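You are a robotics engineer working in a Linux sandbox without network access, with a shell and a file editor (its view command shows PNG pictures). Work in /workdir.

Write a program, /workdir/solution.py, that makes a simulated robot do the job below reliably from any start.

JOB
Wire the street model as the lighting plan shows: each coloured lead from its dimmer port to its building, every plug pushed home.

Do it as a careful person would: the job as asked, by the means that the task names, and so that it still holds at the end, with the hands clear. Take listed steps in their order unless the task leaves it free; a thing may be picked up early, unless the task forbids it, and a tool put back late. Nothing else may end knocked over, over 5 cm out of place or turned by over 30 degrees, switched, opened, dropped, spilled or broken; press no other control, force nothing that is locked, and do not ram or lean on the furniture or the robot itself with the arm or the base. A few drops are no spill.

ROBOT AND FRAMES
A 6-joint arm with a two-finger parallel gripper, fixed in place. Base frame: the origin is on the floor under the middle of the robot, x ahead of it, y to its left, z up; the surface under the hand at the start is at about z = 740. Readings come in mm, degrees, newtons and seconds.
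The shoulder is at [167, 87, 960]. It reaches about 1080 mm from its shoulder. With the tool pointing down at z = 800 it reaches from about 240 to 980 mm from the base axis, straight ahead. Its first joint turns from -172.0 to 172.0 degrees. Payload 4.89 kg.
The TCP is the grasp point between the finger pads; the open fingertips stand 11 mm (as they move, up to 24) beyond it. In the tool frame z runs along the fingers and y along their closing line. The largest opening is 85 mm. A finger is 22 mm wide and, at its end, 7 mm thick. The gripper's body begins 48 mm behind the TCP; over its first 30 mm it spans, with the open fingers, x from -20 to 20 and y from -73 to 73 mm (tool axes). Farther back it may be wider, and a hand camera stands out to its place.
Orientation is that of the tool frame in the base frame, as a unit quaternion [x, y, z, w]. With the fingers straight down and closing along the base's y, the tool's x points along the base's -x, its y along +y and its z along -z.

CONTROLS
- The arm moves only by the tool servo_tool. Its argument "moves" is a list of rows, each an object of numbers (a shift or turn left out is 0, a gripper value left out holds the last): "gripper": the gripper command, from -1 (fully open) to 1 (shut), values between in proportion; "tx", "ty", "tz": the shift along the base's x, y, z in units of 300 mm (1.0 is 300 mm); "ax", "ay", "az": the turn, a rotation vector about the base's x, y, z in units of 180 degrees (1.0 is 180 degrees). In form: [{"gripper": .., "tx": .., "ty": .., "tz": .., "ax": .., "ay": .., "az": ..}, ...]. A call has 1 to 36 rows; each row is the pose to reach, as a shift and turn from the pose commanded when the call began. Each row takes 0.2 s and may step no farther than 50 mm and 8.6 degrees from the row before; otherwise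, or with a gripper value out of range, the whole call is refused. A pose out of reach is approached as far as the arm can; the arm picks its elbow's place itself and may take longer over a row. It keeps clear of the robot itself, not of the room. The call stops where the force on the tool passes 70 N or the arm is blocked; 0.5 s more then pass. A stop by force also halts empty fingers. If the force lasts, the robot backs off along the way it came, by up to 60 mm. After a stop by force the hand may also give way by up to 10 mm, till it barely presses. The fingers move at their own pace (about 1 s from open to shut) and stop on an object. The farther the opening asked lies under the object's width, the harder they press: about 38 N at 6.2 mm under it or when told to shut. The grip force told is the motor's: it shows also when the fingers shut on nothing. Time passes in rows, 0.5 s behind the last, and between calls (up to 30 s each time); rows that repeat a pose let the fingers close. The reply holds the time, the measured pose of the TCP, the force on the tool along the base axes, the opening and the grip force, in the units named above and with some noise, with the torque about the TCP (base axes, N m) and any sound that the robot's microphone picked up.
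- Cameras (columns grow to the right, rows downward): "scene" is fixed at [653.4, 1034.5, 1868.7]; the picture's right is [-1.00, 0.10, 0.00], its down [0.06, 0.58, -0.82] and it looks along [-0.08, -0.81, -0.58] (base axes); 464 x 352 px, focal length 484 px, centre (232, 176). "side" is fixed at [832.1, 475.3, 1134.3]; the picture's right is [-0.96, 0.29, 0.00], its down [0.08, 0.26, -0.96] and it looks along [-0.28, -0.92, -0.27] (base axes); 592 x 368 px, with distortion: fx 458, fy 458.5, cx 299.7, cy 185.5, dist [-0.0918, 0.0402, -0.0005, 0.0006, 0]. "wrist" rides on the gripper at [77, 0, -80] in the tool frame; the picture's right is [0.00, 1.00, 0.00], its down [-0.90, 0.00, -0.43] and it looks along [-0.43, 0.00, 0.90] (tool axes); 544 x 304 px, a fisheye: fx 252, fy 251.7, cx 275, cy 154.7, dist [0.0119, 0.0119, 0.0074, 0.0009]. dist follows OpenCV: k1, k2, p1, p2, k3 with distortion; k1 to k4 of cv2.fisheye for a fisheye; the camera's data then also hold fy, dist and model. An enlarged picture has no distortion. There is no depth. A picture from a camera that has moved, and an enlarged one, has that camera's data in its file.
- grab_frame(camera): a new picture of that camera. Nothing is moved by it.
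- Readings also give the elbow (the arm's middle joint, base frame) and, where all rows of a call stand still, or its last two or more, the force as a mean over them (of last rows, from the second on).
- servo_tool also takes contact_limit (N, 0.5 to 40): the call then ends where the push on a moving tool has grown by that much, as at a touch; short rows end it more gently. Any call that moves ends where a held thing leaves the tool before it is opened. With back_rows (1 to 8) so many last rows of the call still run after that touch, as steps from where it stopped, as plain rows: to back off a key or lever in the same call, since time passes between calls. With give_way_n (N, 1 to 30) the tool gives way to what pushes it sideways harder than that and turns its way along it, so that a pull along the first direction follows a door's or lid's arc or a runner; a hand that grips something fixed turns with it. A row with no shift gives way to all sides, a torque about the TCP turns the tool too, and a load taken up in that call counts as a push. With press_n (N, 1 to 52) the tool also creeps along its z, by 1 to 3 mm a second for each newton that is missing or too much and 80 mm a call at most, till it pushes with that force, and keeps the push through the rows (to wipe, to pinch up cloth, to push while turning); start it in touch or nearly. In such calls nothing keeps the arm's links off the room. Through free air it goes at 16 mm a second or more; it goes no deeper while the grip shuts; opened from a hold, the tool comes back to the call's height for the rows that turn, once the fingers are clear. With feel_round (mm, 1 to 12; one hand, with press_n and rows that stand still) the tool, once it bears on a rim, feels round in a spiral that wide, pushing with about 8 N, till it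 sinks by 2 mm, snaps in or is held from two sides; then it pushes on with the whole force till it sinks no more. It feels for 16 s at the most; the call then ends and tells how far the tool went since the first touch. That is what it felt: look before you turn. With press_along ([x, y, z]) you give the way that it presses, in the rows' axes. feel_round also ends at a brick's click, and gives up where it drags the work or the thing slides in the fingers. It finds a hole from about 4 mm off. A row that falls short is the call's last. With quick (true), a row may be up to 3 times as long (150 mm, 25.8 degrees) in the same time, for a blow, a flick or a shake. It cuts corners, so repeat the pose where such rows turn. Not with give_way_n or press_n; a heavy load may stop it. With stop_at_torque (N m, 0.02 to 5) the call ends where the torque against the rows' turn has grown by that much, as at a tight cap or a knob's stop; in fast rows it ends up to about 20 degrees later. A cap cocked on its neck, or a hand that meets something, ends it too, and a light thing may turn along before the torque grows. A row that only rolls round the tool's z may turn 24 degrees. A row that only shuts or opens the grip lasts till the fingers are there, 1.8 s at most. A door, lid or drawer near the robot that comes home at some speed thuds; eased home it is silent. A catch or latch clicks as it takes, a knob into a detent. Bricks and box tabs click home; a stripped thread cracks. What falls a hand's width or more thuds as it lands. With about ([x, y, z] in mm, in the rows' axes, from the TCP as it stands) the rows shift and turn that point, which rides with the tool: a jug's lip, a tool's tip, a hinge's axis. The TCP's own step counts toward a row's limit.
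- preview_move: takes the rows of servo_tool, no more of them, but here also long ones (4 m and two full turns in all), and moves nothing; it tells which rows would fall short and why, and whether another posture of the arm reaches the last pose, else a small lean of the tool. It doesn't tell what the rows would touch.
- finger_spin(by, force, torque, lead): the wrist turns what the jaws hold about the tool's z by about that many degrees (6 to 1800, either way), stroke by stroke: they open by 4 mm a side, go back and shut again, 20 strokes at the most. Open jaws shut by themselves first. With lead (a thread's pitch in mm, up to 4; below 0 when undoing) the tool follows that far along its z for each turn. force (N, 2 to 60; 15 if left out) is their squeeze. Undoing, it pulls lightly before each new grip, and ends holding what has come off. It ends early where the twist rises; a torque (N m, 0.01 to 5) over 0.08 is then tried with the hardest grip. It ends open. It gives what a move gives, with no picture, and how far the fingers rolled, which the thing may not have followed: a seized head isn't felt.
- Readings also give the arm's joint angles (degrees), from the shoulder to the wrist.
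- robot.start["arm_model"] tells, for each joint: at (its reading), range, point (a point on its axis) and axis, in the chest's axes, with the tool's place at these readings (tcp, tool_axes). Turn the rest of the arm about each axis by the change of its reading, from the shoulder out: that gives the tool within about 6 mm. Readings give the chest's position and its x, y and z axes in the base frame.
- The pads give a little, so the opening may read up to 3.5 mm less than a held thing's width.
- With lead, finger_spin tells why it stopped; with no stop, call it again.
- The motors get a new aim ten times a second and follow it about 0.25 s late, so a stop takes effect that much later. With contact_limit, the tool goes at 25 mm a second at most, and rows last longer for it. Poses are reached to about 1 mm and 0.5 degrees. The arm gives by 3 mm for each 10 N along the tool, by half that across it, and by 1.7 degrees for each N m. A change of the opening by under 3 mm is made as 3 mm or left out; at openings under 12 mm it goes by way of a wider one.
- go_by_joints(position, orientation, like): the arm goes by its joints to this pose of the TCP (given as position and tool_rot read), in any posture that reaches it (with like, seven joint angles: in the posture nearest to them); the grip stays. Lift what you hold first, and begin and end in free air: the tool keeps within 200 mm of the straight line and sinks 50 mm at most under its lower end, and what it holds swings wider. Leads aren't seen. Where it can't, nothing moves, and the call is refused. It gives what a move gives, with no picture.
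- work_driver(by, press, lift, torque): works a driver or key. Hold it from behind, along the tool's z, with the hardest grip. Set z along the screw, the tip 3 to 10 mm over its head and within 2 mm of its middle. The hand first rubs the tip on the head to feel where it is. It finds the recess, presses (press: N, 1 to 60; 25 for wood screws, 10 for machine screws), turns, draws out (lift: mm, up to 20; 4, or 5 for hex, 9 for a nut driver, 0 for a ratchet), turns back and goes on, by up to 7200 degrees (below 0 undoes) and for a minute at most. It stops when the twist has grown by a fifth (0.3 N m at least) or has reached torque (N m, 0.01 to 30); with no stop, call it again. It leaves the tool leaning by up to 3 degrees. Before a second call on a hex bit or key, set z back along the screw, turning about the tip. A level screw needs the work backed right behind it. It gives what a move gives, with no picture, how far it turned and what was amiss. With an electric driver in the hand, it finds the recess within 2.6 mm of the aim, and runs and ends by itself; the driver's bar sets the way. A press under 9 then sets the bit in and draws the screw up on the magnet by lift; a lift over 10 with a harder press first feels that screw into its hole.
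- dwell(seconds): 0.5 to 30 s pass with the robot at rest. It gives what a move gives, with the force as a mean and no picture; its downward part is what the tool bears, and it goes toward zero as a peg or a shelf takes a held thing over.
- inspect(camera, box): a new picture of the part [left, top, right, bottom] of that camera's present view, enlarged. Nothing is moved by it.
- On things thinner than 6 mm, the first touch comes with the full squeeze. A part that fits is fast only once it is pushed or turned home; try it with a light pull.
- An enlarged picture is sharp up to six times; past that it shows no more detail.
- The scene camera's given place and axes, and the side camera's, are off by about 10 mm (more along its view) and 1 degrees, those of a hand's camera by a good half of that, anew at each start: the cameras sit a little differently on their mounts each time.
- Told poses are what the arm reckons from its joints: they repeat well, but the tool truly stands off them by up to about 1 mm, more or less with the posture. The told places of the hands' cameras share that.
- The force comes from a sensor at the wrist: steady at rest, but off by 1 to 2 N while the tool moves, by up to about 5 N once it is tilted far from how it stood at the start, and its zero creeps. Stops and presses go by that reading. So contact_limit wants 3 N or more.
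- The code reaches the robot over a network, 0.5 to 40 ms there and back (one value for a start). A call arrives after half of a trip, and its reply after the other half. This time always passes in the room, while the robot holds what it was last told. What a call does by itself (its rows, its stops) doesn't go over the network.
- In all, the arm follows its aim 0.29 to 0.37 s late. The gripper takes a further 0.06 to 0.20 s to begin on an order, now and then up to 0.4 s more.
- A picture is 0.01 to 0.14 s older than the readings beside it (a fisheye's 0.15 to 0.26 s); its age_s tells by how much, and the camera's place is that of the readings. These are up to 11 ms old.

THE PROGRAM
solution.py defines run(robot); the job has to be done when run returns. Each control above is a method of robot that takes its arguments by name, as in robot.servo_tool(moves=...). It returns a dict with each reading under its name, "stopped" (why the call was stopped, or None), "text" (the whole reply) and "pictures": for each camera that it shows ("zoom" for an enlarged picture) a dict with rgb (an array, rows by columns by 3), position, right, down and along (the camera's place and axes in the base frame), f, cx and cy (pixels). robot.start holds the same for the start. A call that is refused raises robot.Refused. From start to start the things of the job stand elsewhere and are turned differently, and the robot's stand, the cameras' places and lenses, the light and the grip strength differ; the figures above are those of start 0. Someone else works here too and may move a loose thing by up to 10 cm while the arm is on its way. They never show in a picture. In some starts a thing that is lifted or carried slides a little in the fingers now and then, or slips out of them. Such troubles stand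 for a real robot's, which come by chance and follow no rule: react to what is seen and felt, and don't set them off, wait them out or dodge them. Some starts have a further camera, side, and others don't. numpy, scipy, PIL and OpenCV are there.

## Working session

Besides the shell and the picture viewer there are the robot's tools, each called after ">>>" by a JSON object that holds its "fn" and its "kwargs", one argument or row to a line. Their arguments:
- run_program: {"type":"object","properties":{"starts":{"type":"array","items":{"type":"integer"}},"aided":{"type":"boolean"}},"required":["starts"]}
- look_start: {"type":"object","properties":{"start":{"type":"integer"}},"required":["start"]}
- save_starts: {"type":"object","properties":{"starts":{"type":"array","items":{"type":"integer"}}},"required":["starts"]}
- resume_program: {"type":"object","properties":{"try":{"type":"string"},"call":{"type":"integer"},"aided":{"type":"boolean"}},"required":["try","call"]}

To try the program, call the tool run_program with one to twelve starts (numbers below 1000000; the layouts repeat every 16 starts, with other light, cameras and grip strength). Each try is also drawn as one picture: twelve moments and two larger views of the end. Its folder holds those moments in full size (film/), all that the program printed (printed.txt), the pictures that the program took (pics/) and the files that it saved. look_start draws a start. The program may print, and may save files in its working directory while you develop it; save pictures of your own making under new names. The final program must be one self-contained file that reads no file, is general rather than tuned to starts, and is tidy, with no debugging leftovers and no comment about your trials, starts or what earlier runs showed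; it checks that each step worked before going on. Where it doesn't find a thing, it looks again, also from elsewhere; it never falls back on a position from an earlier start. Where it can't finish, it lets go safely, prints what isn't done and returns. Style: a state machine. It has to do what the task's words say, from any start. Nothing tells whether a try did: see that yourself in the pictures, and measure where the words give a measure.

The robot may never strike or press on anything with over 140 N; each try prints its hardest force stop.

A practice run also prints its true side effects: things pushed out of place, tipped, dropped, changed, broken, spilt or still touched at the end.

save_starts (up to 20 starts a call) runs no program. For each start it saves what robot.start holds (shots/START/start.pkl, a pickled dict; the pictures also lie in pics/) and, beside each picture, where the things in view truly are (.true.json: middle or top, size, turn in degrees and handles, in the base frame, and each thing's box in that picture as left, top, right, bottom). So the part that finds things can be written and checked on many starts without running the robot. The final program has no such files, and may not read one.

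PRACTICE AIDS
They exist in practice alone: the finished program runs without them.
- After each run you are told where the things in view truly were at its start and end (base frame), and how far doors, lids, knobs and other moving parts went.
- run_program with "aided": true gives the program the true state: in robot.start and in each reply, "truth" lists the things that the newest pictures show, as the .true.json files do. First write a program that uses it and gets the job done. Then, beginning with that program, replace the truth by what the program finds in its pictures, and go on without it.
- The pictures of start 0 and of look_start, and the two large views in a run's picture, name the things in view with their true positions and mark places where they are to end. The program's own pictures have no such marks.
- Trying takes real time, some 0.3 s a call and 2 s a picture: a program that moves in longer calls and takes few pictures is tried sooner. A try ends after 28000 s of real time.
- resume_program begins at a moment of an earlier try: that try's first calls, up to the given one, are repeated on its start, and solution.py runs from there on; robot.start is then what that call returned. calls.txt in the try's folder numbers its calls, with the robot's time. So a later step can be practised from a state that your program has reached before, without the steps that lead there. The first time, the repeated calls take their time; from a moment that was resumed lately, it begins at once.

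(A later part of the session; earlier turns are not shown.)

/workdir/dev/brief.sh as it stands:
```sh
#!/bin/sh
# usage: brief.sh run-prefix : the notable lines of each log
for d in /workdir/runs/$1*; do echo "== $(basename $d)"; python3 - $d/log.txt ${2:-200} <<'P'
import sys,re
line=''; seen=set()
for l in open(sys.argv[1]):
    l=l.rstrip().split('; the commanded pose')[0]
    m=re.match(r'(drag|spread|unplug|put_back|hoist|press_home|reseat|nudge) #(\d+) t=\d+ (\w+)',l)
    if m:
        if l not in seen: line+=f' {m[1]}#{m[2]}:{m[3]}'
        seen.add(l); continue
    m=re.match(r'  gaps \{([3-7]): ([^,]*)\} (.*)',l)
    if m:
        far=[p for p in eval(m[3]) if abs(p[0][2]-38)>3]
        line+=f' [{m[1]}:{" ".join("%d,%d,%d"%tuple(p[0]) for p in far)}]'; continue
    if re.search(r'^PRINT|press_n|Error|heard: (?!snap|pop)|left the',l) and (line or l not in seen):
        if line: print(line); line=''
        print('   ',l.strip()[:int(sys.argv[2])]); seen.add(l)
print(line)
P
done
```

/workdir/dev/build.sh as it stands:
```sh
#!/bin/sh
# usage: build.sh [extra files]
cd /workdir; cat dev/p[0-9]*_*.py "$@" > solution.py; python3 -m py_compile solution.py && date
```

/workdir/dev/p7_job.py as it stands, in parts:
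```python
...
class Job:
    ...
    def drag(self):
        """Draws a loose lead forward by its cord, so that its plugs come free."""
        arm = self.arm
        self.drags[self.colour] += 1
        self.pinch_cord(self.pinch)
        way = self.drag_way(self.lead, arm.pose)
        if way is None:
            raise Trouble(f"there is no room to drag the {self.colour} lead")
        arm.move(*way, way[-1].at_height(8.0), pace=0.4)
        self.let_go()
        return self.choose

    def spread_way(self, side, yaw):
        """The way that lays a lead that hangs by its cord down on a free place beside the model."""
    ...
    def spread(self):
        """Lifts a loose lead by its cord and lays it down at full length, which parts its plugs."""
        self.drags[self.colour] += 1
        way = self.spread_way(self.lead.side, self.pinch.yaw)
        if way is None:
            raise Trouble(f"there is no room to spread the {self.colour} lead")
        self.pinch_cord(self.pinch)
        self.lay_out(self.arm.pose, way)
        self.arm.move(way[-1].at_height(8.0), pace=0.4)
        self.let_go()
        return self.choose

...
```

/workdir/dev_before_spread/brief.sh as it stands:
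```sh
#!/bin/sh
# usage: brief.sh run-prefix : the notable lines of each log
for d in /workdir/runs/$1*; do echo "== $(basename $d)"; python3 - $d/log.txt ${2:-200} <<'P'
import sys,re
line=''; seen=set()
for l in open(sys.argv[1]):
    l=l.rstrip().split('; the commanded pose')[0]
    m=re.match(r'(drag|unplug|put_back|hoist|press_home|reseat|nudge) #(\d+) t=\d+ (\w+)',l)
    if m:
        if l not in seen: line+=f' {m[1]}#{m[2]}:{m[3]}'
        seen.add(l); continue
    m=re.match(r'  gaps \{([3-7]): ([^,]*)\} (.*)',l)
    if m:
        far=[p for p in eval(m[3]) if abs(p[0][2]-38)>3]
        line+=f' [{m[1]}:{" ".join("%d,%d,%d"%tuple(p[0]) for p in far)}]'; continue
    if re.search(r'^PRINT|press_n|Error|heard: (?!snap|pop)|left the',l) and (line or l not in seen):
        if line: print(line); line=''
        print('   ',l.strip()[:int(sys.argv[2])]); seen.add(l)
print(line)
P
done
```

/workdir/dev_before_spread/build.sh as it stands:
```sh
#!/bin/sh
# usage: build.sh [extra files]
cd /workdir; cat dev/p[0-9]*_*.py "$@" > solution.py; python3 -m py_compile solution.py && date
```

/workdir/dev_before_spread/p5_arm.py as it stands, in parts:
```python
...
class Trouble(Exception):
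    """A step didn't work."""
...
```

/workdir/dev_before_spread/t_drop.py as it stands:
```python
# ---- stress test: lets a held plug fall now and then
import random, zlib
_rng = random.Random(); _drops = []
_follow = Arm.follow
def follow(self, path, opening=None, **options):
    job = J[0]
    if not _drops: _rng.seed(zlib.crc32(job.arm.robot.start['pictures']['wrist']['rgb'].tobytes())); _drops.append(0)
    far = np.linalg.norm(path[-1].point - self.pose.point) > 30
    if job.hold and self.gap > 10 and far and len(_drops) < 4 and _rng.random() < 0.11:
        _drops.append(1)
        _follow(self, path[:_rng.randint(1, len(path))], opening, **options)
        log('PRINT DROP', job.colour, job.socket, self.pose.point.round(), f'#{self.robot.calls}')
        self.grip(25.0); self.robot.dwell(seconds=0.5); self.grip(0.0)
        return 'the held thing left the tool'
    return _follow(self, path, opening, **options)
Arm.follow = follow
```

>>> {"fn": "run_program", "kwargs": {
  "starts": [99,100,105,109],
  "aided": true
}}

```text
start 99: the program ran to its end; ended at 918 s after 439 calls; force stops 0; side effects: none; picture: runs/029_start99/film.png
truly, at the start (base frame, mm): red model lead middle [428.0, -800.0, 745.0]; red plug middle [553.0, -834.0, 747.0], turned -120.0 degrees; red plug middle [531.0, -872.0, 747.0], turned -120.0 degrees; blue model lead middle [831.0, -221.0, 744.0]; blue plug middle [903.0, -327.0, 747.0], turned -156.0 degrees; blue plug middle [863.0, -347.0, 747.0], turned -155.0 degrees; yellow model lead middle [378.0, -608.0, 743.0]; yellow plug middle [442.0, -721.0, 747.0], turned -164.0 degrees; yellow plug middle [400.0, -733.0, 747.0], turned -164.0 degrees; green model lead middle [789.0, -190.0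, 744.0]; green plug middle [919.0, -188.0, 747.0], turned -100.0 degrees; green plug middle [910.0, -233.0, 747.0], turned -98.0 degrees; white model lead middle [308.0, -790.0, 743.0]; white plug middle [372.0, -902.0, 747.0], turned -160.0 degrees; white plug middle [330.0, -917.0, 747.0], turned -160.0 degrees
truly, at the end (base frame, mm): red model lead middle [568.0, -279.0, 756.0]; red plug middle [679.0, -318.0, 778.0], turned 45.0 degrees; red plug middle [599.0, -398.0, 778.0], turned 45.0 degrees; blue model lead middle [461.0, -381.0, 769.0]; blue plug middle [458.0, -539.0, 778.0], turned -135.0 degrees; blue plug middle [573.0, -423.0, 778.0], turned -135.0 degrees; yellow model lead middle [552.0, -299.0, 764.0]; yellow plug middle [548.0, -449.0, 778.0], turned -135.0 degrees; yellow plug middle [720.0, -277.0, 778.0], turned -134.0 degrees; green model lead middle [386.0, -441.0, 752.0]; green plug middle [522.0, -474.0, 778.0], turned -135.0 degrees; green plug middle [417.0, -579.0, 778.0], turned -135.0 degrees; white model lead middle [501.0, -362.0, 758.0]; white plug middle [497.0, -499.0, 778.0], turned -136.0 degrees; white plug middle [637.0, -359.0, 778.0], turned -134.0 degrees; lighting plan middle [778.0, -697.0, 872.0], turned -124.0 degrees
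filled 10 {} cpu 42

start 100: the program ran to its end; ended at 985 s after 438 calls; force stops 0; side effects: none; picture: runs/029_start100/film.png
truly, at the start (base frame, mm): red model lead middle [269.0, -737.0, 744.0]; red plug middle [391.0, -775.0, 747.0], turned -121.0 degrees; red plug middle [372.0, -817.0, 747.0], turned -121.0 degrees; blue model lead middle [750.0, -72.0, 743.0]; blue plug middle [794.0, -193.0, 747.0], turned -170.0 degrees; blue plug middle [750.0, -200.0, 747.0], turned -170.0 degrees; yellow model lead middle [241.0, -515.0, 743.0]; yellow plug middle [338.0, -601.0, 747.0], turned -141.0 degrees; yellow plug middle [304.0, -628.0, 747.0], turned -141.0 degrees; green model lead middle [736.0, -199.0, 744.0]; green plug middle [848.0, -241.0, 747.0], turned -106.0 degrees; green plug middle [836.0, -284.0, 747.0], turned -106.0 degrees; white model lead middle [282.0, -724.0, 745.0]; white plug middle [316.0, -850.0, 747.0], turned -164.0 degrees; white plug middle [259.0, -850.0, 747.0], turned 174.0 degrees
truly, at the end (base frame, mm): red model lead middle [489.0, -202.0, 763.0]; red plug middle [608.0, -247.0, 778.0], turned 46.0 degrees; red plug middle [528.0, -327.0, 778.0], turned 45.0 degrees; blue model lead middle [375.0, -340.0, 753.0]; blue plug middle [502.0, -353.0, 778.0], turned 45.0 degrees; blue plug middle [387.0, -468.0, 778.0], turned -127.0 degrees; yellow model lead middle [501.0, -232.0, 764.0]; yellow plug middle [477.0, -378.0, 778.0], turned 45.0 degrees; yellow plug middle [649.0, -206.0, 778.0], turned -135.0 degrees; green model lead middle [343.0, -379.0, 765.0]; green plug middle [346.0, -509.0, 778.0], turned 45.0 degrees; green plug middle [452.0, -403.0, 778.0], turned 45.0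 degrees; white model lead middle [400.0, -305.0, 774.0]; white plug middle [426.0, -429.0, 778.0], turned -135.0 degrees; white plug middle [567.0, -288.0, 778.0], turned -135.0 degrees; lighting plan middle [729.0, -569.0, 872.0], turned -150.0 degrees
filled 10 {} cpu 43

start 105: the program ran to its end; ended at 711 s after 465 calls; force stops 0; side effects: none; picture: runs/029_start105/film.png
truly, at the start (base frame, mm): red model lead middle [385.0, -545.0, 744.0]; red plug middle [472.0, -641.0, 747.0], turned -141.0 degrees; red plug middle [436.0, -663.0, 747.0], turned -147.0 degrees; blue model lead middle [938.0, -200.0, 743.0]; blue plug middle [1050.0, -240.0, 747.0], turned -103.0 degrees; blue plug middle [1040.0, -283.0, 747.0], turned -103.0 degrees; yellow model lead middle [448.0, -543.0, 743.0]; yellow plug middle [561.0, -609.0, 747.0], turned -128.0 degrees; yellow plug middle [531.0, -640.0, 747.0], turned -134.0 degrees; green model lead middle [955.0, -49.0, 743.0]; green plug middle [1064.0, -120.0, 747.0], turned -133.0 degrees; green plug middle [1034.0, -152.0, 747.0], turned -133.0 degrees; white model lead middle [413.0, -712.0, 743.0]; white plug middle [476.0, -824.0, 747.0], turned -141.0 degrees
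truly, at the end (base frame, mm): red model lead middle [665.0, -170.0, 754.0]; red plug middle [705.0, -292.0, 778.0], turned -135.0 degrees; red plug middle [785.0, -212.0, 778.0], turned -135.0 degrees; blue model lead middle [938.0, -200.0, 743.0]; blue plug middle [1050.0, -240.0, 747.0], turned -103.0 degrees; blue plug middle [1040.0, -283.0, 747.0], turned -103.0 degrees; yellow model lead middle [657.0, -188.0, 761.0]; yellow plug middle [654.0, -343.0, 778.0], turned -135.0 degrees; yellow plug middle [826.0, -171.0, 778.0], turned -135.0 degrees; green model lead middle [955.0, -49.0, 743.0]; green plug middle [1064.0, -120.0, 747.0], turned -133.0 degrees; green plug middle [1034.0, -152.0, 747.0], turned -133.0 degrees; white model lead middle [606.0, -251.0, 761.0]; white plug middle [603.0, -394.0, 778.0], turned -135.0 degrees; white plug middle [744.0, -253.0, 778.0], turned -134.0 degrees; lighting plan middle [807.0, -666.0, 872.0], turned -146.0 degrees
filled 6 {'blue': 12, 'green': 12} cpu 71

start 109: the program ran to its end; ended at 1011 s after 480 calls; force stops 0; side effects: none; picture: runs/029_start109/film.png
truly, at the start (base frame, mm): red model lead middle [368.0, -667.0, 748.0]; red plug middle [459.0, -757.0, 747.0], turned -148.0 degrees; red plug middle [421.0, -780.0, 747.0], turned -148.0 degrees; blue model lead middle [806.0, -118.0, 743.0]; yellow model lead middle [275.0, -668.0, 743.0]; yellow plug middle [404.0, -666.0, 747.0], turned -99.0 degrees; yellow plug middle [397.0, -710.0, 747.0], turned -99.0 degrees; green model lead middle [792.0, -17.0, 744.0]; green plug middle [900.0, -89.0, 747.0], turned -134.0 degrees; green plug middle [869.0, -121.0, 747.0], turned -134.0 degrees; white model lead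 middle [203.0, -613.0, 744.0]; white plug middle [275.0, -721.0, 747.0], turned -155.0 degrees; white plug middle [235.0, -739.0, 747.0], turned -156.0 degrees
truly, at the end (base frame, mm): red model lead middle [519.0, -183.0, 756.0]; red plug middle [563.0, -292.0, 778.0], turned -135.0 degrees; red plug middle [643.0, -212.0, 778.0], turned -134.0 degrees; blue model lead middle [437.0, -293.0, 768.0]; blue plug middle [423.0, -432.0, 778.0], turned 45.0 degrees; blue plug middle [538.0, -317.0, 778.0], turned 45.0 degrees; yellow model lead middle [512.0, -196.0, 760.0]; yellow plug middle [512.0, -343.0, 778.0], turned -134.0 degrees; yellow plug middle [684.0, -171.0, 778.0], turned -135.0 degrees; green model lead middle [358.0, -344.0, 754.0]; green plug middle [382.0, -473.0, 778.0], turned -136.0 degrees; green plug middle [487.0, -368.0, 778.0], turned -135.0 degrees; white model lead middle [459.0, -253.0, 762.0]; white plug middle [461.0, -393.0, 778.0], turned -136.0 degrees; white plug middle [602.0, -253.0, 778.0], turned -135.0 degrees; lighting plan middle [715.0, -590.0, 872.0], turned -131.0 degrees
filled 10 {'white': 2} cpu 45
```

```bash
cd /workdir && dev/build.sh; dev/brief.sh 029 110 | cut -c1-260 | uniq | head -40; grep -A7 "^spread" runs/029_start100/log.txt | grep -v "eased\|contact_limit" | cut -c1-170 | head -24; grep -A6 "^plug_in.*blue 8" runs/029_start100/log.txt | cut -c1-200
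```

```text
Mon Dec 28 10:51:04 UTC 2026
== 029_start100
 spread#32:green spread#57:blue hoist#92:blue [4:-144,388,8] hoist#159:green [6:-60,333,8] spread#212:yellow hoist#242:yellow [5:-4,-351,8] hoist#305:white [7:-63,-355,8] spread#358:red [3:-129,-231,9]
== 029_start105
 spread#32:blue
    PRINT spread: there is no room to spread the blue lead
 spread#44:blue
    PRINT spread: there is no room to spread the blue lead
 spread#56:blue
    PRINT spread: there is no room to spread the blue lead
 spread#68:blue
    PRINT spread: there is no room to spread the blue lead
 [3:-67,-296,8] spread#145:green
    PRINT spread: there is no room to spread the green lead
 spread#157:green
    PRINT spread: there is no room to spread the green lead
 spread#169:green
    PRINT spread: there is no room to spread the green lead
 spread#181:green
    PRINT spread: there is no room to spread the green lead
 spread#193:white
    #236 {'press_n': 40.0, 'feel_round': 5.0} [-10.3 -73.5  33.5] F [-6.2 -0.8  2.6] gap 13.6 ['the tool went sinc
 [7:-119,-393,7] spread#280:yellow [5:-139,-277,7]
    PRINT no way to take the blue or green lead
 spread#410:blue
    PRINT spread: there is no room to spread the blue lead
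 spread#417:blue
    PRINT spread: there is no room to spread the blue lead
 spread#424:blue
    PRINT spread: there is no room to spread the blue lead
 spread#431:blue
    PRINT spread: there is no room to spread the blue lead
 spread#438:green
    PRINT spread: there is no room to spread the green lead
 spread#445:green
    PRINT spread: there is no room to spread the green lead
 spread#452:green
    PRINT spread: there is no room to spread the green lead
 spread#459:green
    PRINT spread: there is no room to spread the green lead
    PRINT not done: 2 of the blue lead's plugs aren't in
spread #32 t=56 green 6 at [-15. 430. 417.  -0.  -1.] gap 25.2
  spread way (array([-40., 532., 400.,  45.,   0.]), array([150.5, 422. ,  25. ]))
  survey d3 1 {'blue': [([50.0, 319.0], -36)], 'green': []}
choose #47 t=107 green 6 at [151. 422. 110.  45.   0.] gap 25.2
--
spread #57 t=118 blue 4 at [ -15. -400.  417.   -0.   -1.] gap 25.2
  spread way (array([-40. , 352. , 400. , 319.3,   0. ]), array([-40., 572.,  25.]))
  survey d6 1 {'blue': [([2.0, 322.0], -36)]}
choose #72 t=167 blue 4 at [-40. 572. 110. -41.   0.] gap 25.2
--
spread #212 t=481 yellow 5 at [ -15. -400.  417.   -0.   -1.] gap 25.6
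  spread way (array([ -40. , -295. ,  400. ,  373.9,    0. ]), array([ -40., -515.,   25.]))
  survey d26 1 {'yellow': [([41.0, -299.0], -4), ([29.0, -254.0], -4)]}
choose #227 t=529 yellow 5 at [ -40. -515.  110.   14.    0.] gap 25.2
--
spread #358 t=821 red 3 at [ -15. -400.  417.   -0.   -1.] gap 25.6
  spread way (array([ -40. , -295. ,  400. ,   15.7,    0. ]), array([ -40., -515.,   25.]))
  survey d44 1 {'red': [([203.0, -396.0], 16), ([191.0, -351.0], 20)]}
choose #373 t=872 red 3 at [ -40. -515.  110.   16.    0.] gap 25.2
plug_in #129 t=304 blue 8 at [ -42. -127.   33.   -0.    5.] gap 14.0
    #132 {'contact_limit': 24.0} [ -18.8 -127.5   33.2] F [-23.8  -2.5   3. ] gap 13.6 ['heard: snap']
    eased [ 0.3 -1.6  0.7] [ -15.4 -127.6   37.9]
    eased [-0.5  0.1 -0.9] [ -15.4 -127.6   37.7]
withdraw #135 t=314 blue 8 at [ -19. -128.   33.    0.    6.] gap 13.6
  gaps {8: 0.0} [([-15.0, 35.0, 39.0], 180, 90), ([-15.0, -128.0, 39.0], 7, 91)]
choose #139 t=319 blue 8 at [   1. -127.  210.    0.  -11.] gap 25.6
```

```bash
cd /workdir && python3 - <<'P'
import cv2,glob,numpy as np
f=sorted(glob.glob('runs/029_start100/pics/*zoom*.png'))
cv2.imwrite('v/a.png',np.hstack([cv2.imread(x) for x in f[-2:]]))
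P
```

```text
(no output)
```

View /workdir/v/a.png

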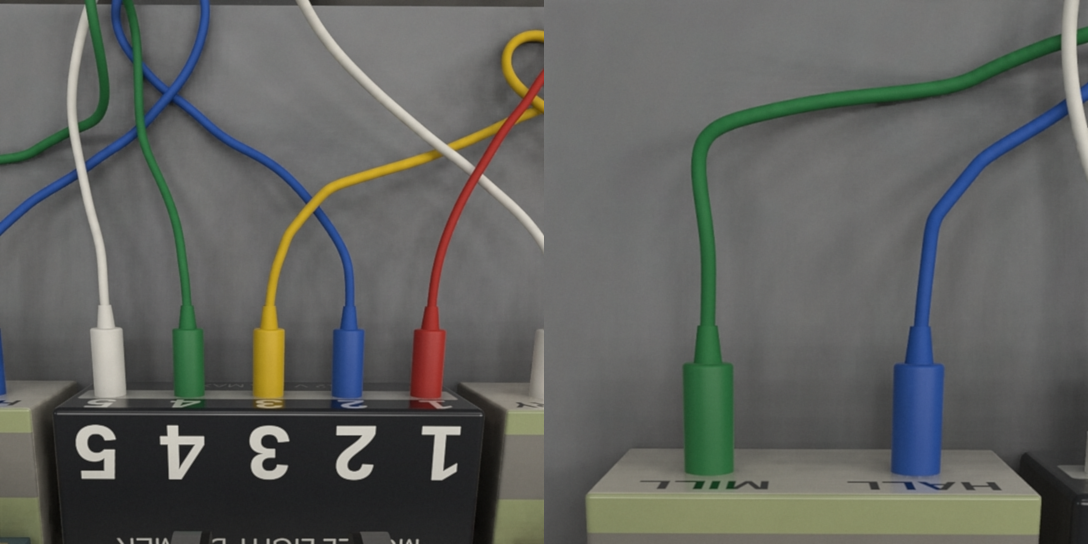

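```bash
cd /workdir && python3 - <<'P'
def sub(f, a, b):
    s = open(f).read()
    assert s.count(a) == 1, (f, a, s.count(a))
    open(f, 'w').write(s.replace(a, b))
sub('dev/p7_job.py', '''        self.drags[self.colour] += 1
        way = self.spread_way(self.lead.side, self.pinch.yaw)
        if way is None:
            raise Trouble(f"there is no room to spread the {self.colour} lead")
''', '''        way = self.spread_way(self.lead.side, self.pinch.yaw)
        if way is None:
            return self.drag
        self.drags[self.colour] += 1
''')
P
dev/build.sh dev/t_debug.py dev/t_drop.py
```

```text
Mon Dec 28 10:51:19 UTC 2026
```

>>> {"fn": "run_program", "kwargs": {
  "starts": [84,121],
  "aided": true
}}

```text
start 84: the program ran to its end; ended at 817 s after 450 calls; force stops 0; side effects: none; picture: runs/030_start84/film.png
truly, at the start (base frame, mm): red model lead middle [269.0, -737.0, 744.0]; red plug middle [391.0, -775.0, 747.0], turned -121.0 degrees; red plug middle [372.0, -817.0, 747.0], turned -121.0 degrees; blue model lead middle [750.0, -72.0, 743.0]; blue plug middle [794.0, -193.0, 747.0], turned -170.0 degrees; blue plug middle [750.0, -200.0, 747.0], turned -170.0 degrees; yellow model lead middle [241.0, -515.0, 743.0]; yellow plug middle [338.0, -601.0, 747.0], turned -141.0 degrees; yellow plug middle [304.0, -628.0, 747.0], turned -141.0 degrees; green model lead middle [736.0, -199.0, 744.0]; green plug middle [848.0, -241.0, 747.0], turned -106.0 degrees; green plug middle [836.0, -284.0, 747.0], turned -106.0 degrees; white model lead middle [282.0, -724.0, 745.0]; white plug middle [316.0, -850.0, 747.0], turned -164.0 degrees; white plug middle [259.0, -850.0, 747.0], turned 174.0 degrees
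truly, at the end (base frame, mm): red model lead middle [479.0, -215.0, 757.0]; red plug middle [528.0, -327.0, 778.0], turned -135.0 degrees; red plug middle [608.0, -247.0, 778.0], turned -135.0 degrees; blue model lead middle [363.0, -324.0, 752.0]; blue plug middle [503.0, -353.0, 778.0], turned -135.0 degrees; blue plug middle [387.0, -467.0, 777.0], turned -137.0 degrees; yellow model lead middle [492.0, -222.0, 769.0]; yellow plug middle [477.0, -378.0, 778.0], turned -136.0 degrees; yellow plug middle [649.0, -206.0, 778.0], turned -135.0 degrees; green model lead middle [323.0, -384.0, 756.0]; green plug middle [346.0, -509.0, 778.0], turned -135.0 degrees; green plug middle [452.0, -404.0, 778.0], turned -135.0 degrees; white model lead middle [425.0, -286.0, 760.0]; white plug middle [426.0, -429.0, 778.0], turned -136.0 degrees; white plug middle [567.0, -288.0, 778.0], turned -135.0 degrees; lighting plan middle [729.0, -569.0, 872.0], turned -150.0 degrees
filled 10 {'green': 1, 'blue': 1, 'yellow': 1} cpu 48

start 121: the program ran to its end; ended at 798 s after 466 calls; force stops 0; side effects: none; picture: runs/030_start121/film.png
truly, at the start (base frame, mm): red model lead middle [385.0, -545.0, 744.0]; red plug middle [473.0, -641.0, 747.0], turned -141.0 degrees; red plug middle [436.0, -662.0, 747.0], turned -147.0 degrees; blue model lead middle [938.0, -199.0, 743.0]; blue plug middle [1050.0, -240.0, 747.0], turned -103.0 degrees; blue plug middle [1040.0, -283.0, 747.0], turned -103.0 degrees; yellow model lead middle [449.0, -543.0, 743.0]; yellow plug middle [561.0, -609.0, 747.0], turned -128.0 degrees; yellow plug middle [531.0, -640.0, 747.0], turned -134.0 degrees; green model lead middle [955.0, -49.0, 743.0]; green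 plug middle [1064.0, -119.0, 747.0], turned -133.0 degrees; green plug middle [1034.0, -152.0, 747.0], turned -133.0 degrees; white model lead middle [413.0, -712.0, 743.0]; white plug middle [510.0, -796.0, 747.0], turned -141.0 degrees; white plug middle [476.0, -824.0, 747.0], turned -141.0 degrees
truly, at the end (base frame, mm): red model lead middle [665.0, -170.0, 755.0]; red plug middle [705.0, -292.0, 778.0], turned -135.0 degrees; red plug middle [784.0, -212.0, 779.0], turned -136.0 degrees; blue model lead middle [540.0, -312.0, 759.0]; blue plug middle [564.0, -432.0, 778.0], turned -135.0 degrees; blue plug middle [679.0, -317.0, 778.0], turned -134.0 degrees; yellow model lead middle [672.0, -191.0, 768.0]; yellow plug middle [654.0, -343.0, 778.0], turned -135.0 degrees; yellow plug middle [826.0, -171.0, 778.0], turned -135.0 degrees; green model lead middle [505.0, -335.0, 758.0]; green plug middle [523.0, -473.0, 778.0], turned -136.0 degrees; green plug middle [628.0, -368.0, 778.0], turned -135.0 degrees; white model lead middle [602.0, -253.0, 761.0]; white plug middle [603.0, -393.0, 778.0], turned -135.0 degrees; white plug middle [744.0, -253.0, 778.0], turned -135.0 degrees; lighting plan middle [807.0, -666.0, 872.0], turned -146.0 degrees
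filled 10 {'blue': 2, 'yellow': 1} cpu 51
```

```bash
cd /workdir && dev/build.sh; dev/brief.sh 030 110 | cut -c1-260 | uniq | head -40
```

```text
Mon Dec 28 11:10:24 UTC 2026
== 030_start121
 drag#32:blue [4:-75,343,8]
    PRINT DROP blue 8 [ -42. -127.   36.] #92
    PRINT carry: the arm was stopped: the held thing left the tool
    PRINT DROP blue 8 [ -41. -127.   33.] #117
 drag#165:green [6:-126,272,8] [3:-63,-294,9] drag#298:yellow
    PRINT DROP yellow 5 [ -60. -253.   73.] #322
    PRINT pick: the arm was stopped: the held thing left the tool
 [5:-50,-294,8] drag#394:white [7:-86,-385,8]
== 030_start84
 drag#32:green [6:-81,291,6]
    PRINT DROP green 9 [-80. 287.  95.] #87
    #88 {} [-80.3 286.8  95.3] F [ 0.2  0.4 -0.1] gap 25.6 ['heard: thud']
    PRINT carry: the arm was stopped: the held thing left the tool
 hoist#139:blue
    PRINT DROP blue 4 [-70. 420. 250.] #141
    #142 {} [-69.8 420.2 250.2] F [0.1 0.6 0. ] gap 24.5 ['heard: thud']
    PRINT hoist: the blue lead is caught or has slipped out
 [4:-97,211,6] drag#216:yellow [5:-42,-279,6]
    PRINT DROP yellow 0 [-73. 183.  95.] #270
    #271 {} [-73.  182.9  94.6] F [-0.1  0.1 -0.1] gap 25.6 ['heard: thud']
 hoist#322:white [7:-60,-358,6] drag#378:red [3:-121,-275,6]
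```

```bash
cd /workdir && dev/build.sh && wc -l solution.py && awk 'length>108 {print FNR": "length}' solution.py; grep -n -i "truth\|pickle\|open(\|debug\|DROP\b\|start [0-9]\|trial" solution.py; grep -n "^ *#" solution.py | grep -v -- "----"; sed -n '/    def plan_step/,/    def find_other_end/p;/    def after_trouble/,$p' solution.py; md5sum solution.py
```

```text
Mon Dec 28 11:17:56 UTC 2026
1679 solution.py
22:# The street model.
34:# The leads. A plug's place is the middle of its body; its axis points to the pin.
256:# Each colour as a multiple of the table's grey under the same light.
296:# The card leans back. Places on it are measured to the left of its middle, and up its slope.
579:    # The unknowns are the place, the yaw, the tilt and how much too wide the outline is. At first
580:    # the plug is held level at the guessed height.
601:# Seen from above and a little behind, a plug's body hides so much of the gap in front of it.
612:    # A cord can cut the body into pieces or seem to move one of its ends, so both ends have to agree.
1016:# Places on the table to search, as (x, y, half of the side): on the left (1), right (-1) and in front.
1018:# Where to measure the sockets from, as (y, yaw, tilt).
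1022:# A held plug is carried at this height, and on this track in front of the model.
1025:# A lead's loose plug has to be this far forward, or it would catch on the model's corner.
1027:# From up to FARTHEST_X, a lead is towed there by its held plug, which has to go TAIL_LAG farther.
1031:# The loose plug comes to rest about this far to the side of the port that takes the other.
1034:# A lead whose plugs haven't come free after so many drags is lifted, and spread over this length.
1037:# A lead that is held this high by a plug hangs free.
1039:# Laid down, its other plug lands off the place where it hung, by (x, outward). That depends on
1040:# whether it is laid to the side that its cord bends to.
1042:# The way that lays a hanging lead down straight, as (share of the way along the table, height).
1045:# A plug that has snapped in is pushed right home with this force (N), and may stand out by this much.
1048:# After so many setbacks a lead is given up, and the whole job.
1195:                # From straight above, its place depends least on how the camera sits.
    def plan_step(self, wanted):
        """Settles which lead comes next, and returns the state that begins on it, or None."""
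        surveys = {c: max(self.surveys, key=lambda survey: survey.masks[c].sum()) for c in wanted}
        leads = [self.lead_in(survey, c) for c, survey in surveys.items() if survey.masks[c].sum() > 1000]
        self.sides.update({lead.colour: lead.side for lead in leads})
        for lead in sorted(leads, key=lambda lead: self.hindrance(lead, leads)):
            self.lead, self.colour, self.socket = lead, lead.colour, self.wiring[lead.colour][0]
            free = [plug for plug in lead.plugs if self.takeable(lead.survey, lead.colour, plug)]
            first_free = bool(free) and len(lead.plugs) == 2 and free[0] is lead.plugs[0]
            ready = first_free and (lead.towable or lead.covered)
            if not ready and self.drags[lead.colour] < (4 if not free else 1 if lead.behind else 0):
                self.pinch = self.choose_pinch(lead)
                if self.pinch:
                    return self.drag if self.drags[lead.colour] < MOST_DRAGS else self.spread
            if free:
                self.plug = free[0]
                self.bends[lead.colour] = lead.bend_behind(self.plug)
                return self.pick
        return None

    def find_other_end(self):
    def after_trouble(self, failed):
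        """The state that lays down whatever is held, ready for another attempt."""
        if not self.wiring:
            return self.find_model if self.setbacks[None] < 4 else self.finish
        if failed == self.withdraw and self.worn_out():
            return self.finish
        if failed == self.spread and self.holds_cord():
            return self.set_down
        if not self.hold or self.arm.gap < PLUG_R or failed in (self.set_down, self.unplug):
            return self.withdraw
        return self.set_down if failed in (self.pick, self.put_back) else self.put_back

    def withdraw(self):
        self.let_go()
        if self.worn_out():
            return self.finish
        return self.check_plug if self.socket in self.room.filled else self.choose

    def finish(self):
        if not self.wiring:
            print("not done: the model or its plan wasn't found, so nothing is wired")
        for colour in self.wiring:
            if self.empty_sockets(colour):
                print(f"not done: {len(self.empty_sockets(colour))} of the {colour} lead's plugs aren't in")
        return None


def run(robot):
    Job(robot).run()
e86f3f7473bfe0e49fd786f83e1a3442  solution.py
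```

>>> {"fn": "run_program", "kwargs": {
  "starts": [2000,2001,2002,2003,2004,2005,2006,2007]
}}

```text
start 2000: the program ran to its end; ended at 857 s after 419 calls; force stops 0; side effects: none; picture: runs/031_start2000/film.png
truly, at the start (base frame, mm): red model lead middle [199.0, -564.0, 743.0]; red plug middle [282.0, -662.0, 747.0], turned -149.0 degrees; red plug middle [245.0, -685.0, 747.0], turned -149.0 degrees; blue model lead middle [748.0, -223.0, 744.0]; blue plug middle [803.0, -291.0, 747.0], turned -105.0 degrees; blue plug middle [791.0, -334.0, 747.0], turned -105.0 degrees; yellow model lead middle [328.0, -574.0, 743.0]; yellow plug middle [404.0, -681.0, 747.0], turned -158.0 degrees; yellow plug middle [363.0, -697.0, 747.0], turned -158.0 degrees; green model lead middle [804.0, -213.0, 743.0]; green plug middle [911.0, -285.0, 747.0], turned -134.0 degrees; green plug middle [881.0, -317.0, 747.0], turned -134.0 degrees; white model lead middle [64.0, -735.0, 743.0]; white plug middle [189.0, -768.0, 747.0], turned -115.0 degrees; white plug middle [170.0, -808.0, 747.0], turned -115.0 degrees
truly, at the end (base frame, mm): red model lead middle [487.0, -206.0, 754.0]; red plug middle [528.0, -327.0, 778.0], turned -135.0 degrees; red plug middle [608.0, -247.0, 778.0], turned -134.0 degrees; blue model lead middle [433.0, -328.0, 764.0]; blue plug middle [503.0, -353.0, 778.0], turned -135.0 degrees; blue plug middle [387.0, -468.0, 778.0], turned -135.0 degrees; yellow model lead middle [506.0, -227.0, 760.0]; yellow plug middle [649.0, -206.0, 778.0], turned -135.0 degrees; yellow plug middle [477.0, -378.0, 778.0], turned -135.0 degrees; green model lead middle [315.0, -371.0, 751.0]; green plug middle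 [452.0, -404.0, 778.0], turned -135.0 degrees; green plug middle [346.0, -509.0, 778.0], turned -135.0 degrees; white model lead middle [425.0, -284.0, 763.0]; white plug middle [426.0, -429.0, 778.0], turned -135.0 degrees; white plug middle [567.0, -288.0, 778.0], turned -135.0 degrees; lighting plan middle [718.0, -621.0, 872.0], turned -143.0 degrees
drag: the green cord isn't between the fingers

start 2001: the program ran to its end; ended at 697 s after 388 calls; force stops 0; side effects: none; picture: runs/031_start2001/film.png
truly, at the start (base frame, mm): red model lead middle [387.0, -775.0, 746.0]; red plug middle [516.0, -775.0, 747.0], turned -104.0 degrees; red plug middle [506.0, -818.0, 747.0], turned -104.0 degrees; blue model lead middle [798.0, -137.0, 743.0]; blue plug middle [916.0, -188.0, 747.0], turned -124.0 degrees; blue plug middle [892.0, -225.0, 747.0], turned -124.0 degrees; yellow model lead middle [430.0, -451.0, 743.0]; yellow plug middle [480.0, -570.0, 747.0], turned -167.0 degrees; yellow plug middle [437.0, -580.0, 747.0], turned -167.0 degrees; green model lead middle [936.0, -76.0, 743.0]; green plug middle [1049.0, -139.0, 747.0], turned -129.0 degrees; green plug middle [1021.0, -173.0, 747.0], turned -129.0 degrees; white model lead middle [303.0, -596.0, 743.0]; white plug middle [360.0, -712.0, 747.0], turned -164.0 degrees; white plug middle [318.0, -724.0, 747.0], turned -164.0 degrees
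truly, at the end (base frame, mm): red model lead middle [623.0, -217.0, 759.0]; red plug middle [670.0, -327.0, 778.0], turned -135.0 degrees; red plug middle [749.0, -247.0, 778.0], turned -135.0 degrees; blue model lead middle [510.0, -343.0, 757.0]; blue plug middle [529.0, -468.0, 778.0], turned -135.0 degrees; blue plug middle [643.0, -353.0, 777.0], turned -133.0 degrees; yellow model lead middle [641.0, -229.0, 760.0]; yellow plug middle [619.0, -378.0, 778.0], turned -136.0 degrees; yellow plug middle [790.0, -206.0, 778.0], turned -134.0 degrees; green model lead middle [474.0, -367.0, 757.0]; green plug middle [488.0, -508.0, 777.0], turned -137.0 degrees; green plug middle [593.0, -403.0, 778.0], turned -135.0 degrees; white model lead middle [567.0, -288.0, 759.0]; white plug middle [568.0, -428.0, 777.0], turned -136.0 degrees; white plug middle [708.0, -288.0, 778.0], turned -135.0 degrees; lighting plan middle [864.0, -605.0, 872.0], turned -152.0 degrees

start 2002: the program ran to its end; ended at 655 s after 375 calls; force stops 0; side effects: none; picture: runs/031_start2002/film.png
truly, at the start (base frame, mm): red model lead middle [307.0, -497.0, 743.0]; red plug middle [403.0, -584.0, 747.0], turned -142.0 degrees; red plug middle [368.0, -611.0, 747.0], turned -142.0 degrees; blue model lead middle [829.0, 4.0, 743.0]; blue plug middle [882.0, -114.0, 747.0], turned -166.0 degrees; blue plug middle [840.0, -125.0, 747.0], turned -165.0 degrees; yellow model lead middle [438.0, -508.0, 743.0]; yellow plug middle [554.0, -564.0, 747.0], turned -126.0 degrees; yellow plug middle [528.0, -600.0, 747.0], turned -126.0 degrees; green model lead middle [963.0, -61.0, 743.0]; green plug middle [1057.0, -150.0, 747.0], turned -143.0 degrees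; green plug middle [1022.0, -176.0, 747.0], turned -143.0 degrees; white model lead middle [227.0, -607.0, 743.0]; white plug middle [346.0, -658.0, 747.0], turned -123.0 degrees; white plug middle [322.0, -695.0, 747.0], turned -123.0 degrees
truly, at the end (base frame, mm): red model lead middle [587.0, -106.0, 756.0]; red plug middle [634.0, -221.0, 778.0], turned -135.0 degrees; red plug middle [714.0, -141.0, 778.0], turned -135.0 degrees; blue model lead middle [476.0, -236.0, 758.0]; blue plug middle [493.0, -362.0, 778.0], turned -135.0 degrees; blue plug middle [609.0, -247.0, 778.0], turned -134.0 degrees; yellow model lead middle [607.0, -125.0, 760.0]; yellow plug middle [583.0, -272.0, 778.0], turned -135.0 degrees; yellow plug middle [755.0, -100.0, 778.0], turned -135.0 degrees; green model lead middle [440.0, -259.0, 758.0]; green plug middle [453.0, -403.0, 778.0], turned -136.0 degrees; green plug middle [558.0, -297.0, 778.0], turned -135.0 degrees; white model lead middle [532.0, -181.0, 760.0]; white plug middle [532.0, -323.0, 778.0], turned -135.0 degrees; white plug middle [673.0, -182.0, 778.0], turned -135.0 degrees; lighting plan middle [902.0, -460.0, 872.0], turned -119.0 degrees

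start 2003: the program ran to its end; ended at 761 s after 411 calls; force stops 0; side effects: none; picture: runs/031_start2003/film.png
truly, at the start (base frame, mm): red model lead middle [428.0, -800.0, 745.0]; red plug middle [553.0, -834.0, 747.0], turned -120.0 degrees; red plug middle [531.0, -872.0, 747.0], turned -120.0 degrees; blue model lead middle [831.0, -221.0, 744.0]; blue plug middle [903.0, -327.0, 747.0], turned -156.0 degrees; blue plug middle [863.0, -347.0, 747.0], turned -155.0 degrees; yellow model lead middle [378.0, -608.0, 743.0]; yellow plug middle [442.0, -721.0, 747.0], turned -164.0 degrees; yellow plug middle [400.0, -733.0, 747.0], turned -164.0 degrees; green model lead middle [789.0, -190.0, 744.0]; green plug middle [919.0, -188.0, 747.0], turned -100.0 degrees; green plug middle [910.0, -233.0, 747.0], turned -98.0 degrees; white model lead middle [308.0, -790.0, 743.0]; white plug middle [372.0, -902.0, 747.0], turned -160.0 degrees; white plug middle [330.0, -917.0, 747.0], turned -160.0 degrees
truly, at the end (base frame, mm): red model lead middle [562.0, -278.0, 755.0]; red plug middle [599.0, -398.0, 778.0], turned -135.0 degrees; red plug middle [679.0, -318.0, 778.0], turned -135.0 degrees; blue model lead middle [442.0, -406.0, 759.0]; blue plug middle [458.0, -539.0, 778.0], turned -135.0 degrees; blue plug middle [573.0, -423.0, 778.0], turned -135.0 degrees; yellow model lead middle [551.0, -296.0, 765.0]; yellow plug middle [548.0, -449.0, 778.0], turned -135.0 degrees; yellow plug middle [720.0, -277.0, 778.0], turned -135.0 degrees; green model lead middle [382.0, -445.0, 752.0]; green plug middle [522.0, -474.0, 779.0], turned -134.0 degrees; green plug middle [417.0, -580.0, 778.0], turned -135.0 degrees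; white model lead middle [502.0, -357.0, 759.0]; white plug middle [497.0, -499.0, 778.0], turned -136.0 degrees; white plug middle [638.0, -359.0, 778.0], turned -135.0 degrees; lighting plan middle [778.0, -697.0, 872.0], turned -124.0 degrees

start 2004: the program ran to its end; ended at 696 s after 370 calls; force stops 0; side effects: none; picture: runs/031_start2004/film.png
truly, at the start (base frame, mm): red model lead middle [269.0, -737.0, 744.0]; red plug middle [391.0, -775.0, 747.0], turned -121.0 degrees; red plug middle [372.0, -817.0, 747.0], turned -121.0 degrees; blue model lead middle [750.0, -72.0, 743.0]; blue plug middle [794.0, -193.0, 747.0], turned -170.0 degrees; blue plug middle [750.0, -200.0, 747.0], turned -170.0 degrees; yellow model lead middle [241.0, -515.0, 743.0]; yellow plug middle [338.0, -601.0, 747.0], turned -141.0 degrees; yellow plug middle [304.0, -628.0, 747.0], turned -141.0 degrees; green model lead middle [736.0, -199.0, 744.0]; green plug middle [848.0, -241.0, 747.0], turned -106.0 degrees; green plug middle [836.0, -284.0, 747.0], turned -106.0 degrees; white model lead middle [282.0, -724.0, 745.0]; white plug middle [316.0, -850.0, 747.0], turned -164.0 degrees; white plug middle [259.0, -850.0, 747.0], turned 174.0 degrees; lighting plan middle [729.0, -569.0, 872.0], turned -150.0 degrees
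truly, at the end (base frame, mm): red model lead middle [472.0, -230.0, 763.0]; red plug middle [528.0, -327.0, 778.0], turned -135.0 degrees; red plug middle [608.0, -247.0, 778.0], turned -135.0 degrees; blue model lead middle [374.0, -332.0, 761.0]; blue plug middle [387.0, -468.0, 778.0], turned -135.0 degrees; blue plug middle [503.0, -353.0, 778.0], turned -134.0 degrees; yellow model lead middle [496.0, -225.0, 767.0]; yellow plug middle [477.0, -378.0, 778.0], turned -136.0 degrees; yellow plug middle [649.0, -206.0, 778.0], turned -135.0 degrees; green model lead middle [323.0, -384.0, 756.0]; green plug middle [346.0, -509.0, 778.0], turned -135.0 degrees; green plug middle [452.0, -404.0, 778.0], turned -135.0 degrees; white model lead middle [411.0, -283.0, 761.0]; white plug middle [426.0, -429.0, 778.0], turned -135.0 degrees; white plug middle [567.0, -288.0, 778.0], turned -135.0 degrees; lighting plan middle [729.0, -569.0, 872.0], turned -150.0 degrees

start 2005: the program ran to its end; ended at 712 s after 394 calls; force stops 0; side effects: none; picture: runs/031_start2005/film.png
truly, at the start (base frame, mm): red model lead middle [318.0, -732.0, 743.0]; red plug middle [426.0, -802.0, 747.0], turned -132.0 degrees; red plug middle [397.0, -834.0, 747.0], turned -132.0 degrees; blue model lead middle [691.0, -181.0, 743.0]; blue plug middle [800.0, -238.0, 747.0], turned -116.0 degrees; blue plug middle [781.0, -278.0, 747.0], turned -116.0 degrees; yellow model lead middle [326.0, -560.0, 743.0]; yellow plug middle [424.0, -647.0, 747.0], turned -148.0 degrees; green model lead middle [812.0, -177.0, 743.0]; green plug middle [891.0, -275.0, 747.0], turned -143.0 degrees; green plug middle [856.0, -301.0, 747.0], turned -143.0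 degrees; white model lead middle [158.0, -736.0, 743.0]; white plug middle [279.0, -781.0, 747.0], turned -120.0 degrees; white plug middle [257.0, -819.0, 747.0], turned -120.0 degrees
truly, at the end (base frame, mm): red model lead middle [465.0, -276.0, 772.0]; red plug middle [528.0, -327.0, 778.0], turned -135.0 degrees; red plug middle [607.0, -247.0, 778.0], turned -133.0 degrees; blue model lead middle [393.0, -329.0, 768.0]; blue plug middle [388.0, -468.0, 778.0], turned -136.0 degrees; blue plug middle [503.0, -353.0, 778.0], turned -135.0 degrees; yellow model lead middle [498.0, -227.0, 765.0]; yellow plug middle [477.0, -378.0, 778.0], turned -136.0 degrees; yellow plug middle [649.0, -206.0, 778.0], turned -135.0 degrees; green model lead middle [373.0, -360.0, 775.0]; green plug middle [347.0, -508.0, 778.0], turned -136.0 degrees; green plug middle [452.0, -403.0, 778.0], turned -135.0 degrees; white model lead middle [419.0, -289.0, 763.0]; white plug middle [426.0, -429.0, 778.0], turned -135.0 degrees; white plug middle [567.0, -288.0, 778.0], turned -134.0 degrees; lighting plan middle [710.0, -678.0, 872.0], turned -151.0 degrees

start 2006: the program ran to its end; ended at 658 s after 370 calls; force stops 0; side effects: none; picture: runs/031_start2006/film.png
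truly, at the start (base frame, mm): red model lead middle [248.0, -620.0, 743.0]; red plug middle [328.0, -721.0, 747.0], turned -151.0 degrees; red plug middle [290.0, -742.0, 747.0], turned -151.0 degrees; blue model lead middle [786.0, -253.0, 743.0]; blue plug middle [903.0, -306.0, 747.0], turned -123.0 degrees; blue plug middle [879.0, -343.0, 747.0], turned -123.0 degrees; yellow model lead middle [355.0, -676.0, 743.0]; yellow plug middle [462.0, -738.0, 747.0], turned -119.0 degrees; yellow plug middle [441.0, -777.0, 747.0], turned -119.0 degrees; green model lead middle [814.0, -120.0, 743.0]; green plug middle [940.0, -148.0, 747.0], turned -112.0 degrees; green plug middle [924.0, -189.0, 747.0], turned -112.0 degrees; white model lead middle [306.0, -796.0, 743.0]; white plug middle [379.0, -902.0, 747.0], turned -155.0 degrees; white plug middle [339.0, -920.0, 747.0], turned -155.0 degrees
truly, at the end (base frame, mm): red model lead middle [555.0, -279.0, 755.0]; red plug middle [599.0, -398.0, 778.0], turned -135.0 degrees; red plug middle [678.0, -318.0, 779.0], turned -135.0 degrees; blue model lead middle [435.0, -418.0, 758.0]; blue plug middle [458.0, -538.0, 778.0], turned -135.0 degrees; blue plug middle [573.0, -423.0, 778.0], turned -134.0 degrees; yellow model lead middle [568.0, -303.0, 763.0]; yellow plug middle [548.0, -449.0, 778.0], turned -136.0 degrees; yellow plug middle [719.0, -277.0, 777.0], turned -134.0 degrees; green model lead middle [398.0, -442.0, 757.0]; green plug middle [417.0, -579.0, 778.0], turned -136.0 degrees; green plug middle [522.0, -474.0, 778.0], turned -135.0 degrees; white model lead middle [495.0, -359.0, 760.0]; white plug middle [497.0, -500.0, 778.0], turned -135.0 degrees; white plug middle [638.0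, -359.0, 778.0], turned -135.0 degrees; lighting plan middle [782.0, -639.0, 872.0], turned -129.0 degrees

start 2007: the program ran to its end; ended at 864 s after 460 calls; force stops 0; side effects: none; picture: runs/031_start2007/film.png
truly, at the start (base frame, mm): red model lead middle [418.0, -718.0, 743.0]; red plug middle [531.0, -776.0, 747.0], turned -122.0 degrees; red plug middle [508.0, -813.0, 747.0], turned -122.0 degrees; blue model lead middle [954.0, -222.0, 743.0]; blue plug middle [1041.0, -321.0, 747.0], turned -160.0 degrees; blue plug middle [1000.0, -335.0, 747.0], turned -160.0 degrees; yellow model lead middle [481.0, -579.0, 743.0]; yellow plug middle [560.0, -685.0, 747.0], turned -166.0 degrees; yellow plug middle [517.0, -696.0, 747.0], turned -166.0 degrees; green model lead middle [904.0, -167.0, 744.0]; green plug middle [1021.0, -199.0, 747.0], turned -101.0 degrees; green plug middle [1013.0, -243.0, 747.0], turned -101.0 degrees; white model lead middle [274.0, -725.0, 743.0]; white plug middle [401.0, -751.0, 747.0], turned -111.0 degrees; white plug middle [385.0, -792.0, 747.0], turned -111.0 degrees
truly, at the end (base frame, mm): red model lead middle [628.0, -207.0, 754.0]; red plug middle [670.0, -327.0, 778.0], turned -135.0 degrees; red plug middle [749.0, -247.0, 778.0], turned -135.0 degrees; blue model lead middle [509.0, -379.0, 754.0]; blue plug middle [529.0, -468.0, 778.0], turned -135.0 degrees; blue plug middle [644.0, -352.0, 778.0], turned -135.0 degrees; yellow model lead middle [635.0, -224.0, 771.0]; yellow plug middle [619.0, -378.0, 778.0], turned -135.0 degrees; yellow plug middle [790.0, -206.0, 778.0], turned -135.0 degrees; green model lead middle [463.0, -382.0, 757.0]; green plug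 middle [488.0, -509.0, 778.0], turned -135.0 degrees; green plug middle [593.0, -404.0, 778.0], turned -134.0 degrees; white model lead middle [566.0, -288.0, 760.0]; white plug middle [568.0, -429.0, 778.0], turned -136.0 degrees; white plug middle [708.0, -288.0, 777.0], turned -134.0 degrees; lighting plan middle [871.0, -590.0, 872.0], turned -120.0 degrees
```

```bash
cd /workdir && md5sum solution.py && wc -l solution.py && ls runs | tail -12 && ls runs/031_start2007
```

```text
e86f3f7473bfe0e49fd786f83e1a3442  solution.py
1679 solution.py
029_start109
029_start99
030_start121
030_start84
031_start2000
031_start2001
031_start2002
031_start2003
031_start2004
031_start2005
031_start2006
031_start2007
calls.txt
film
film.png
pics
printed.txt
solution.py
```

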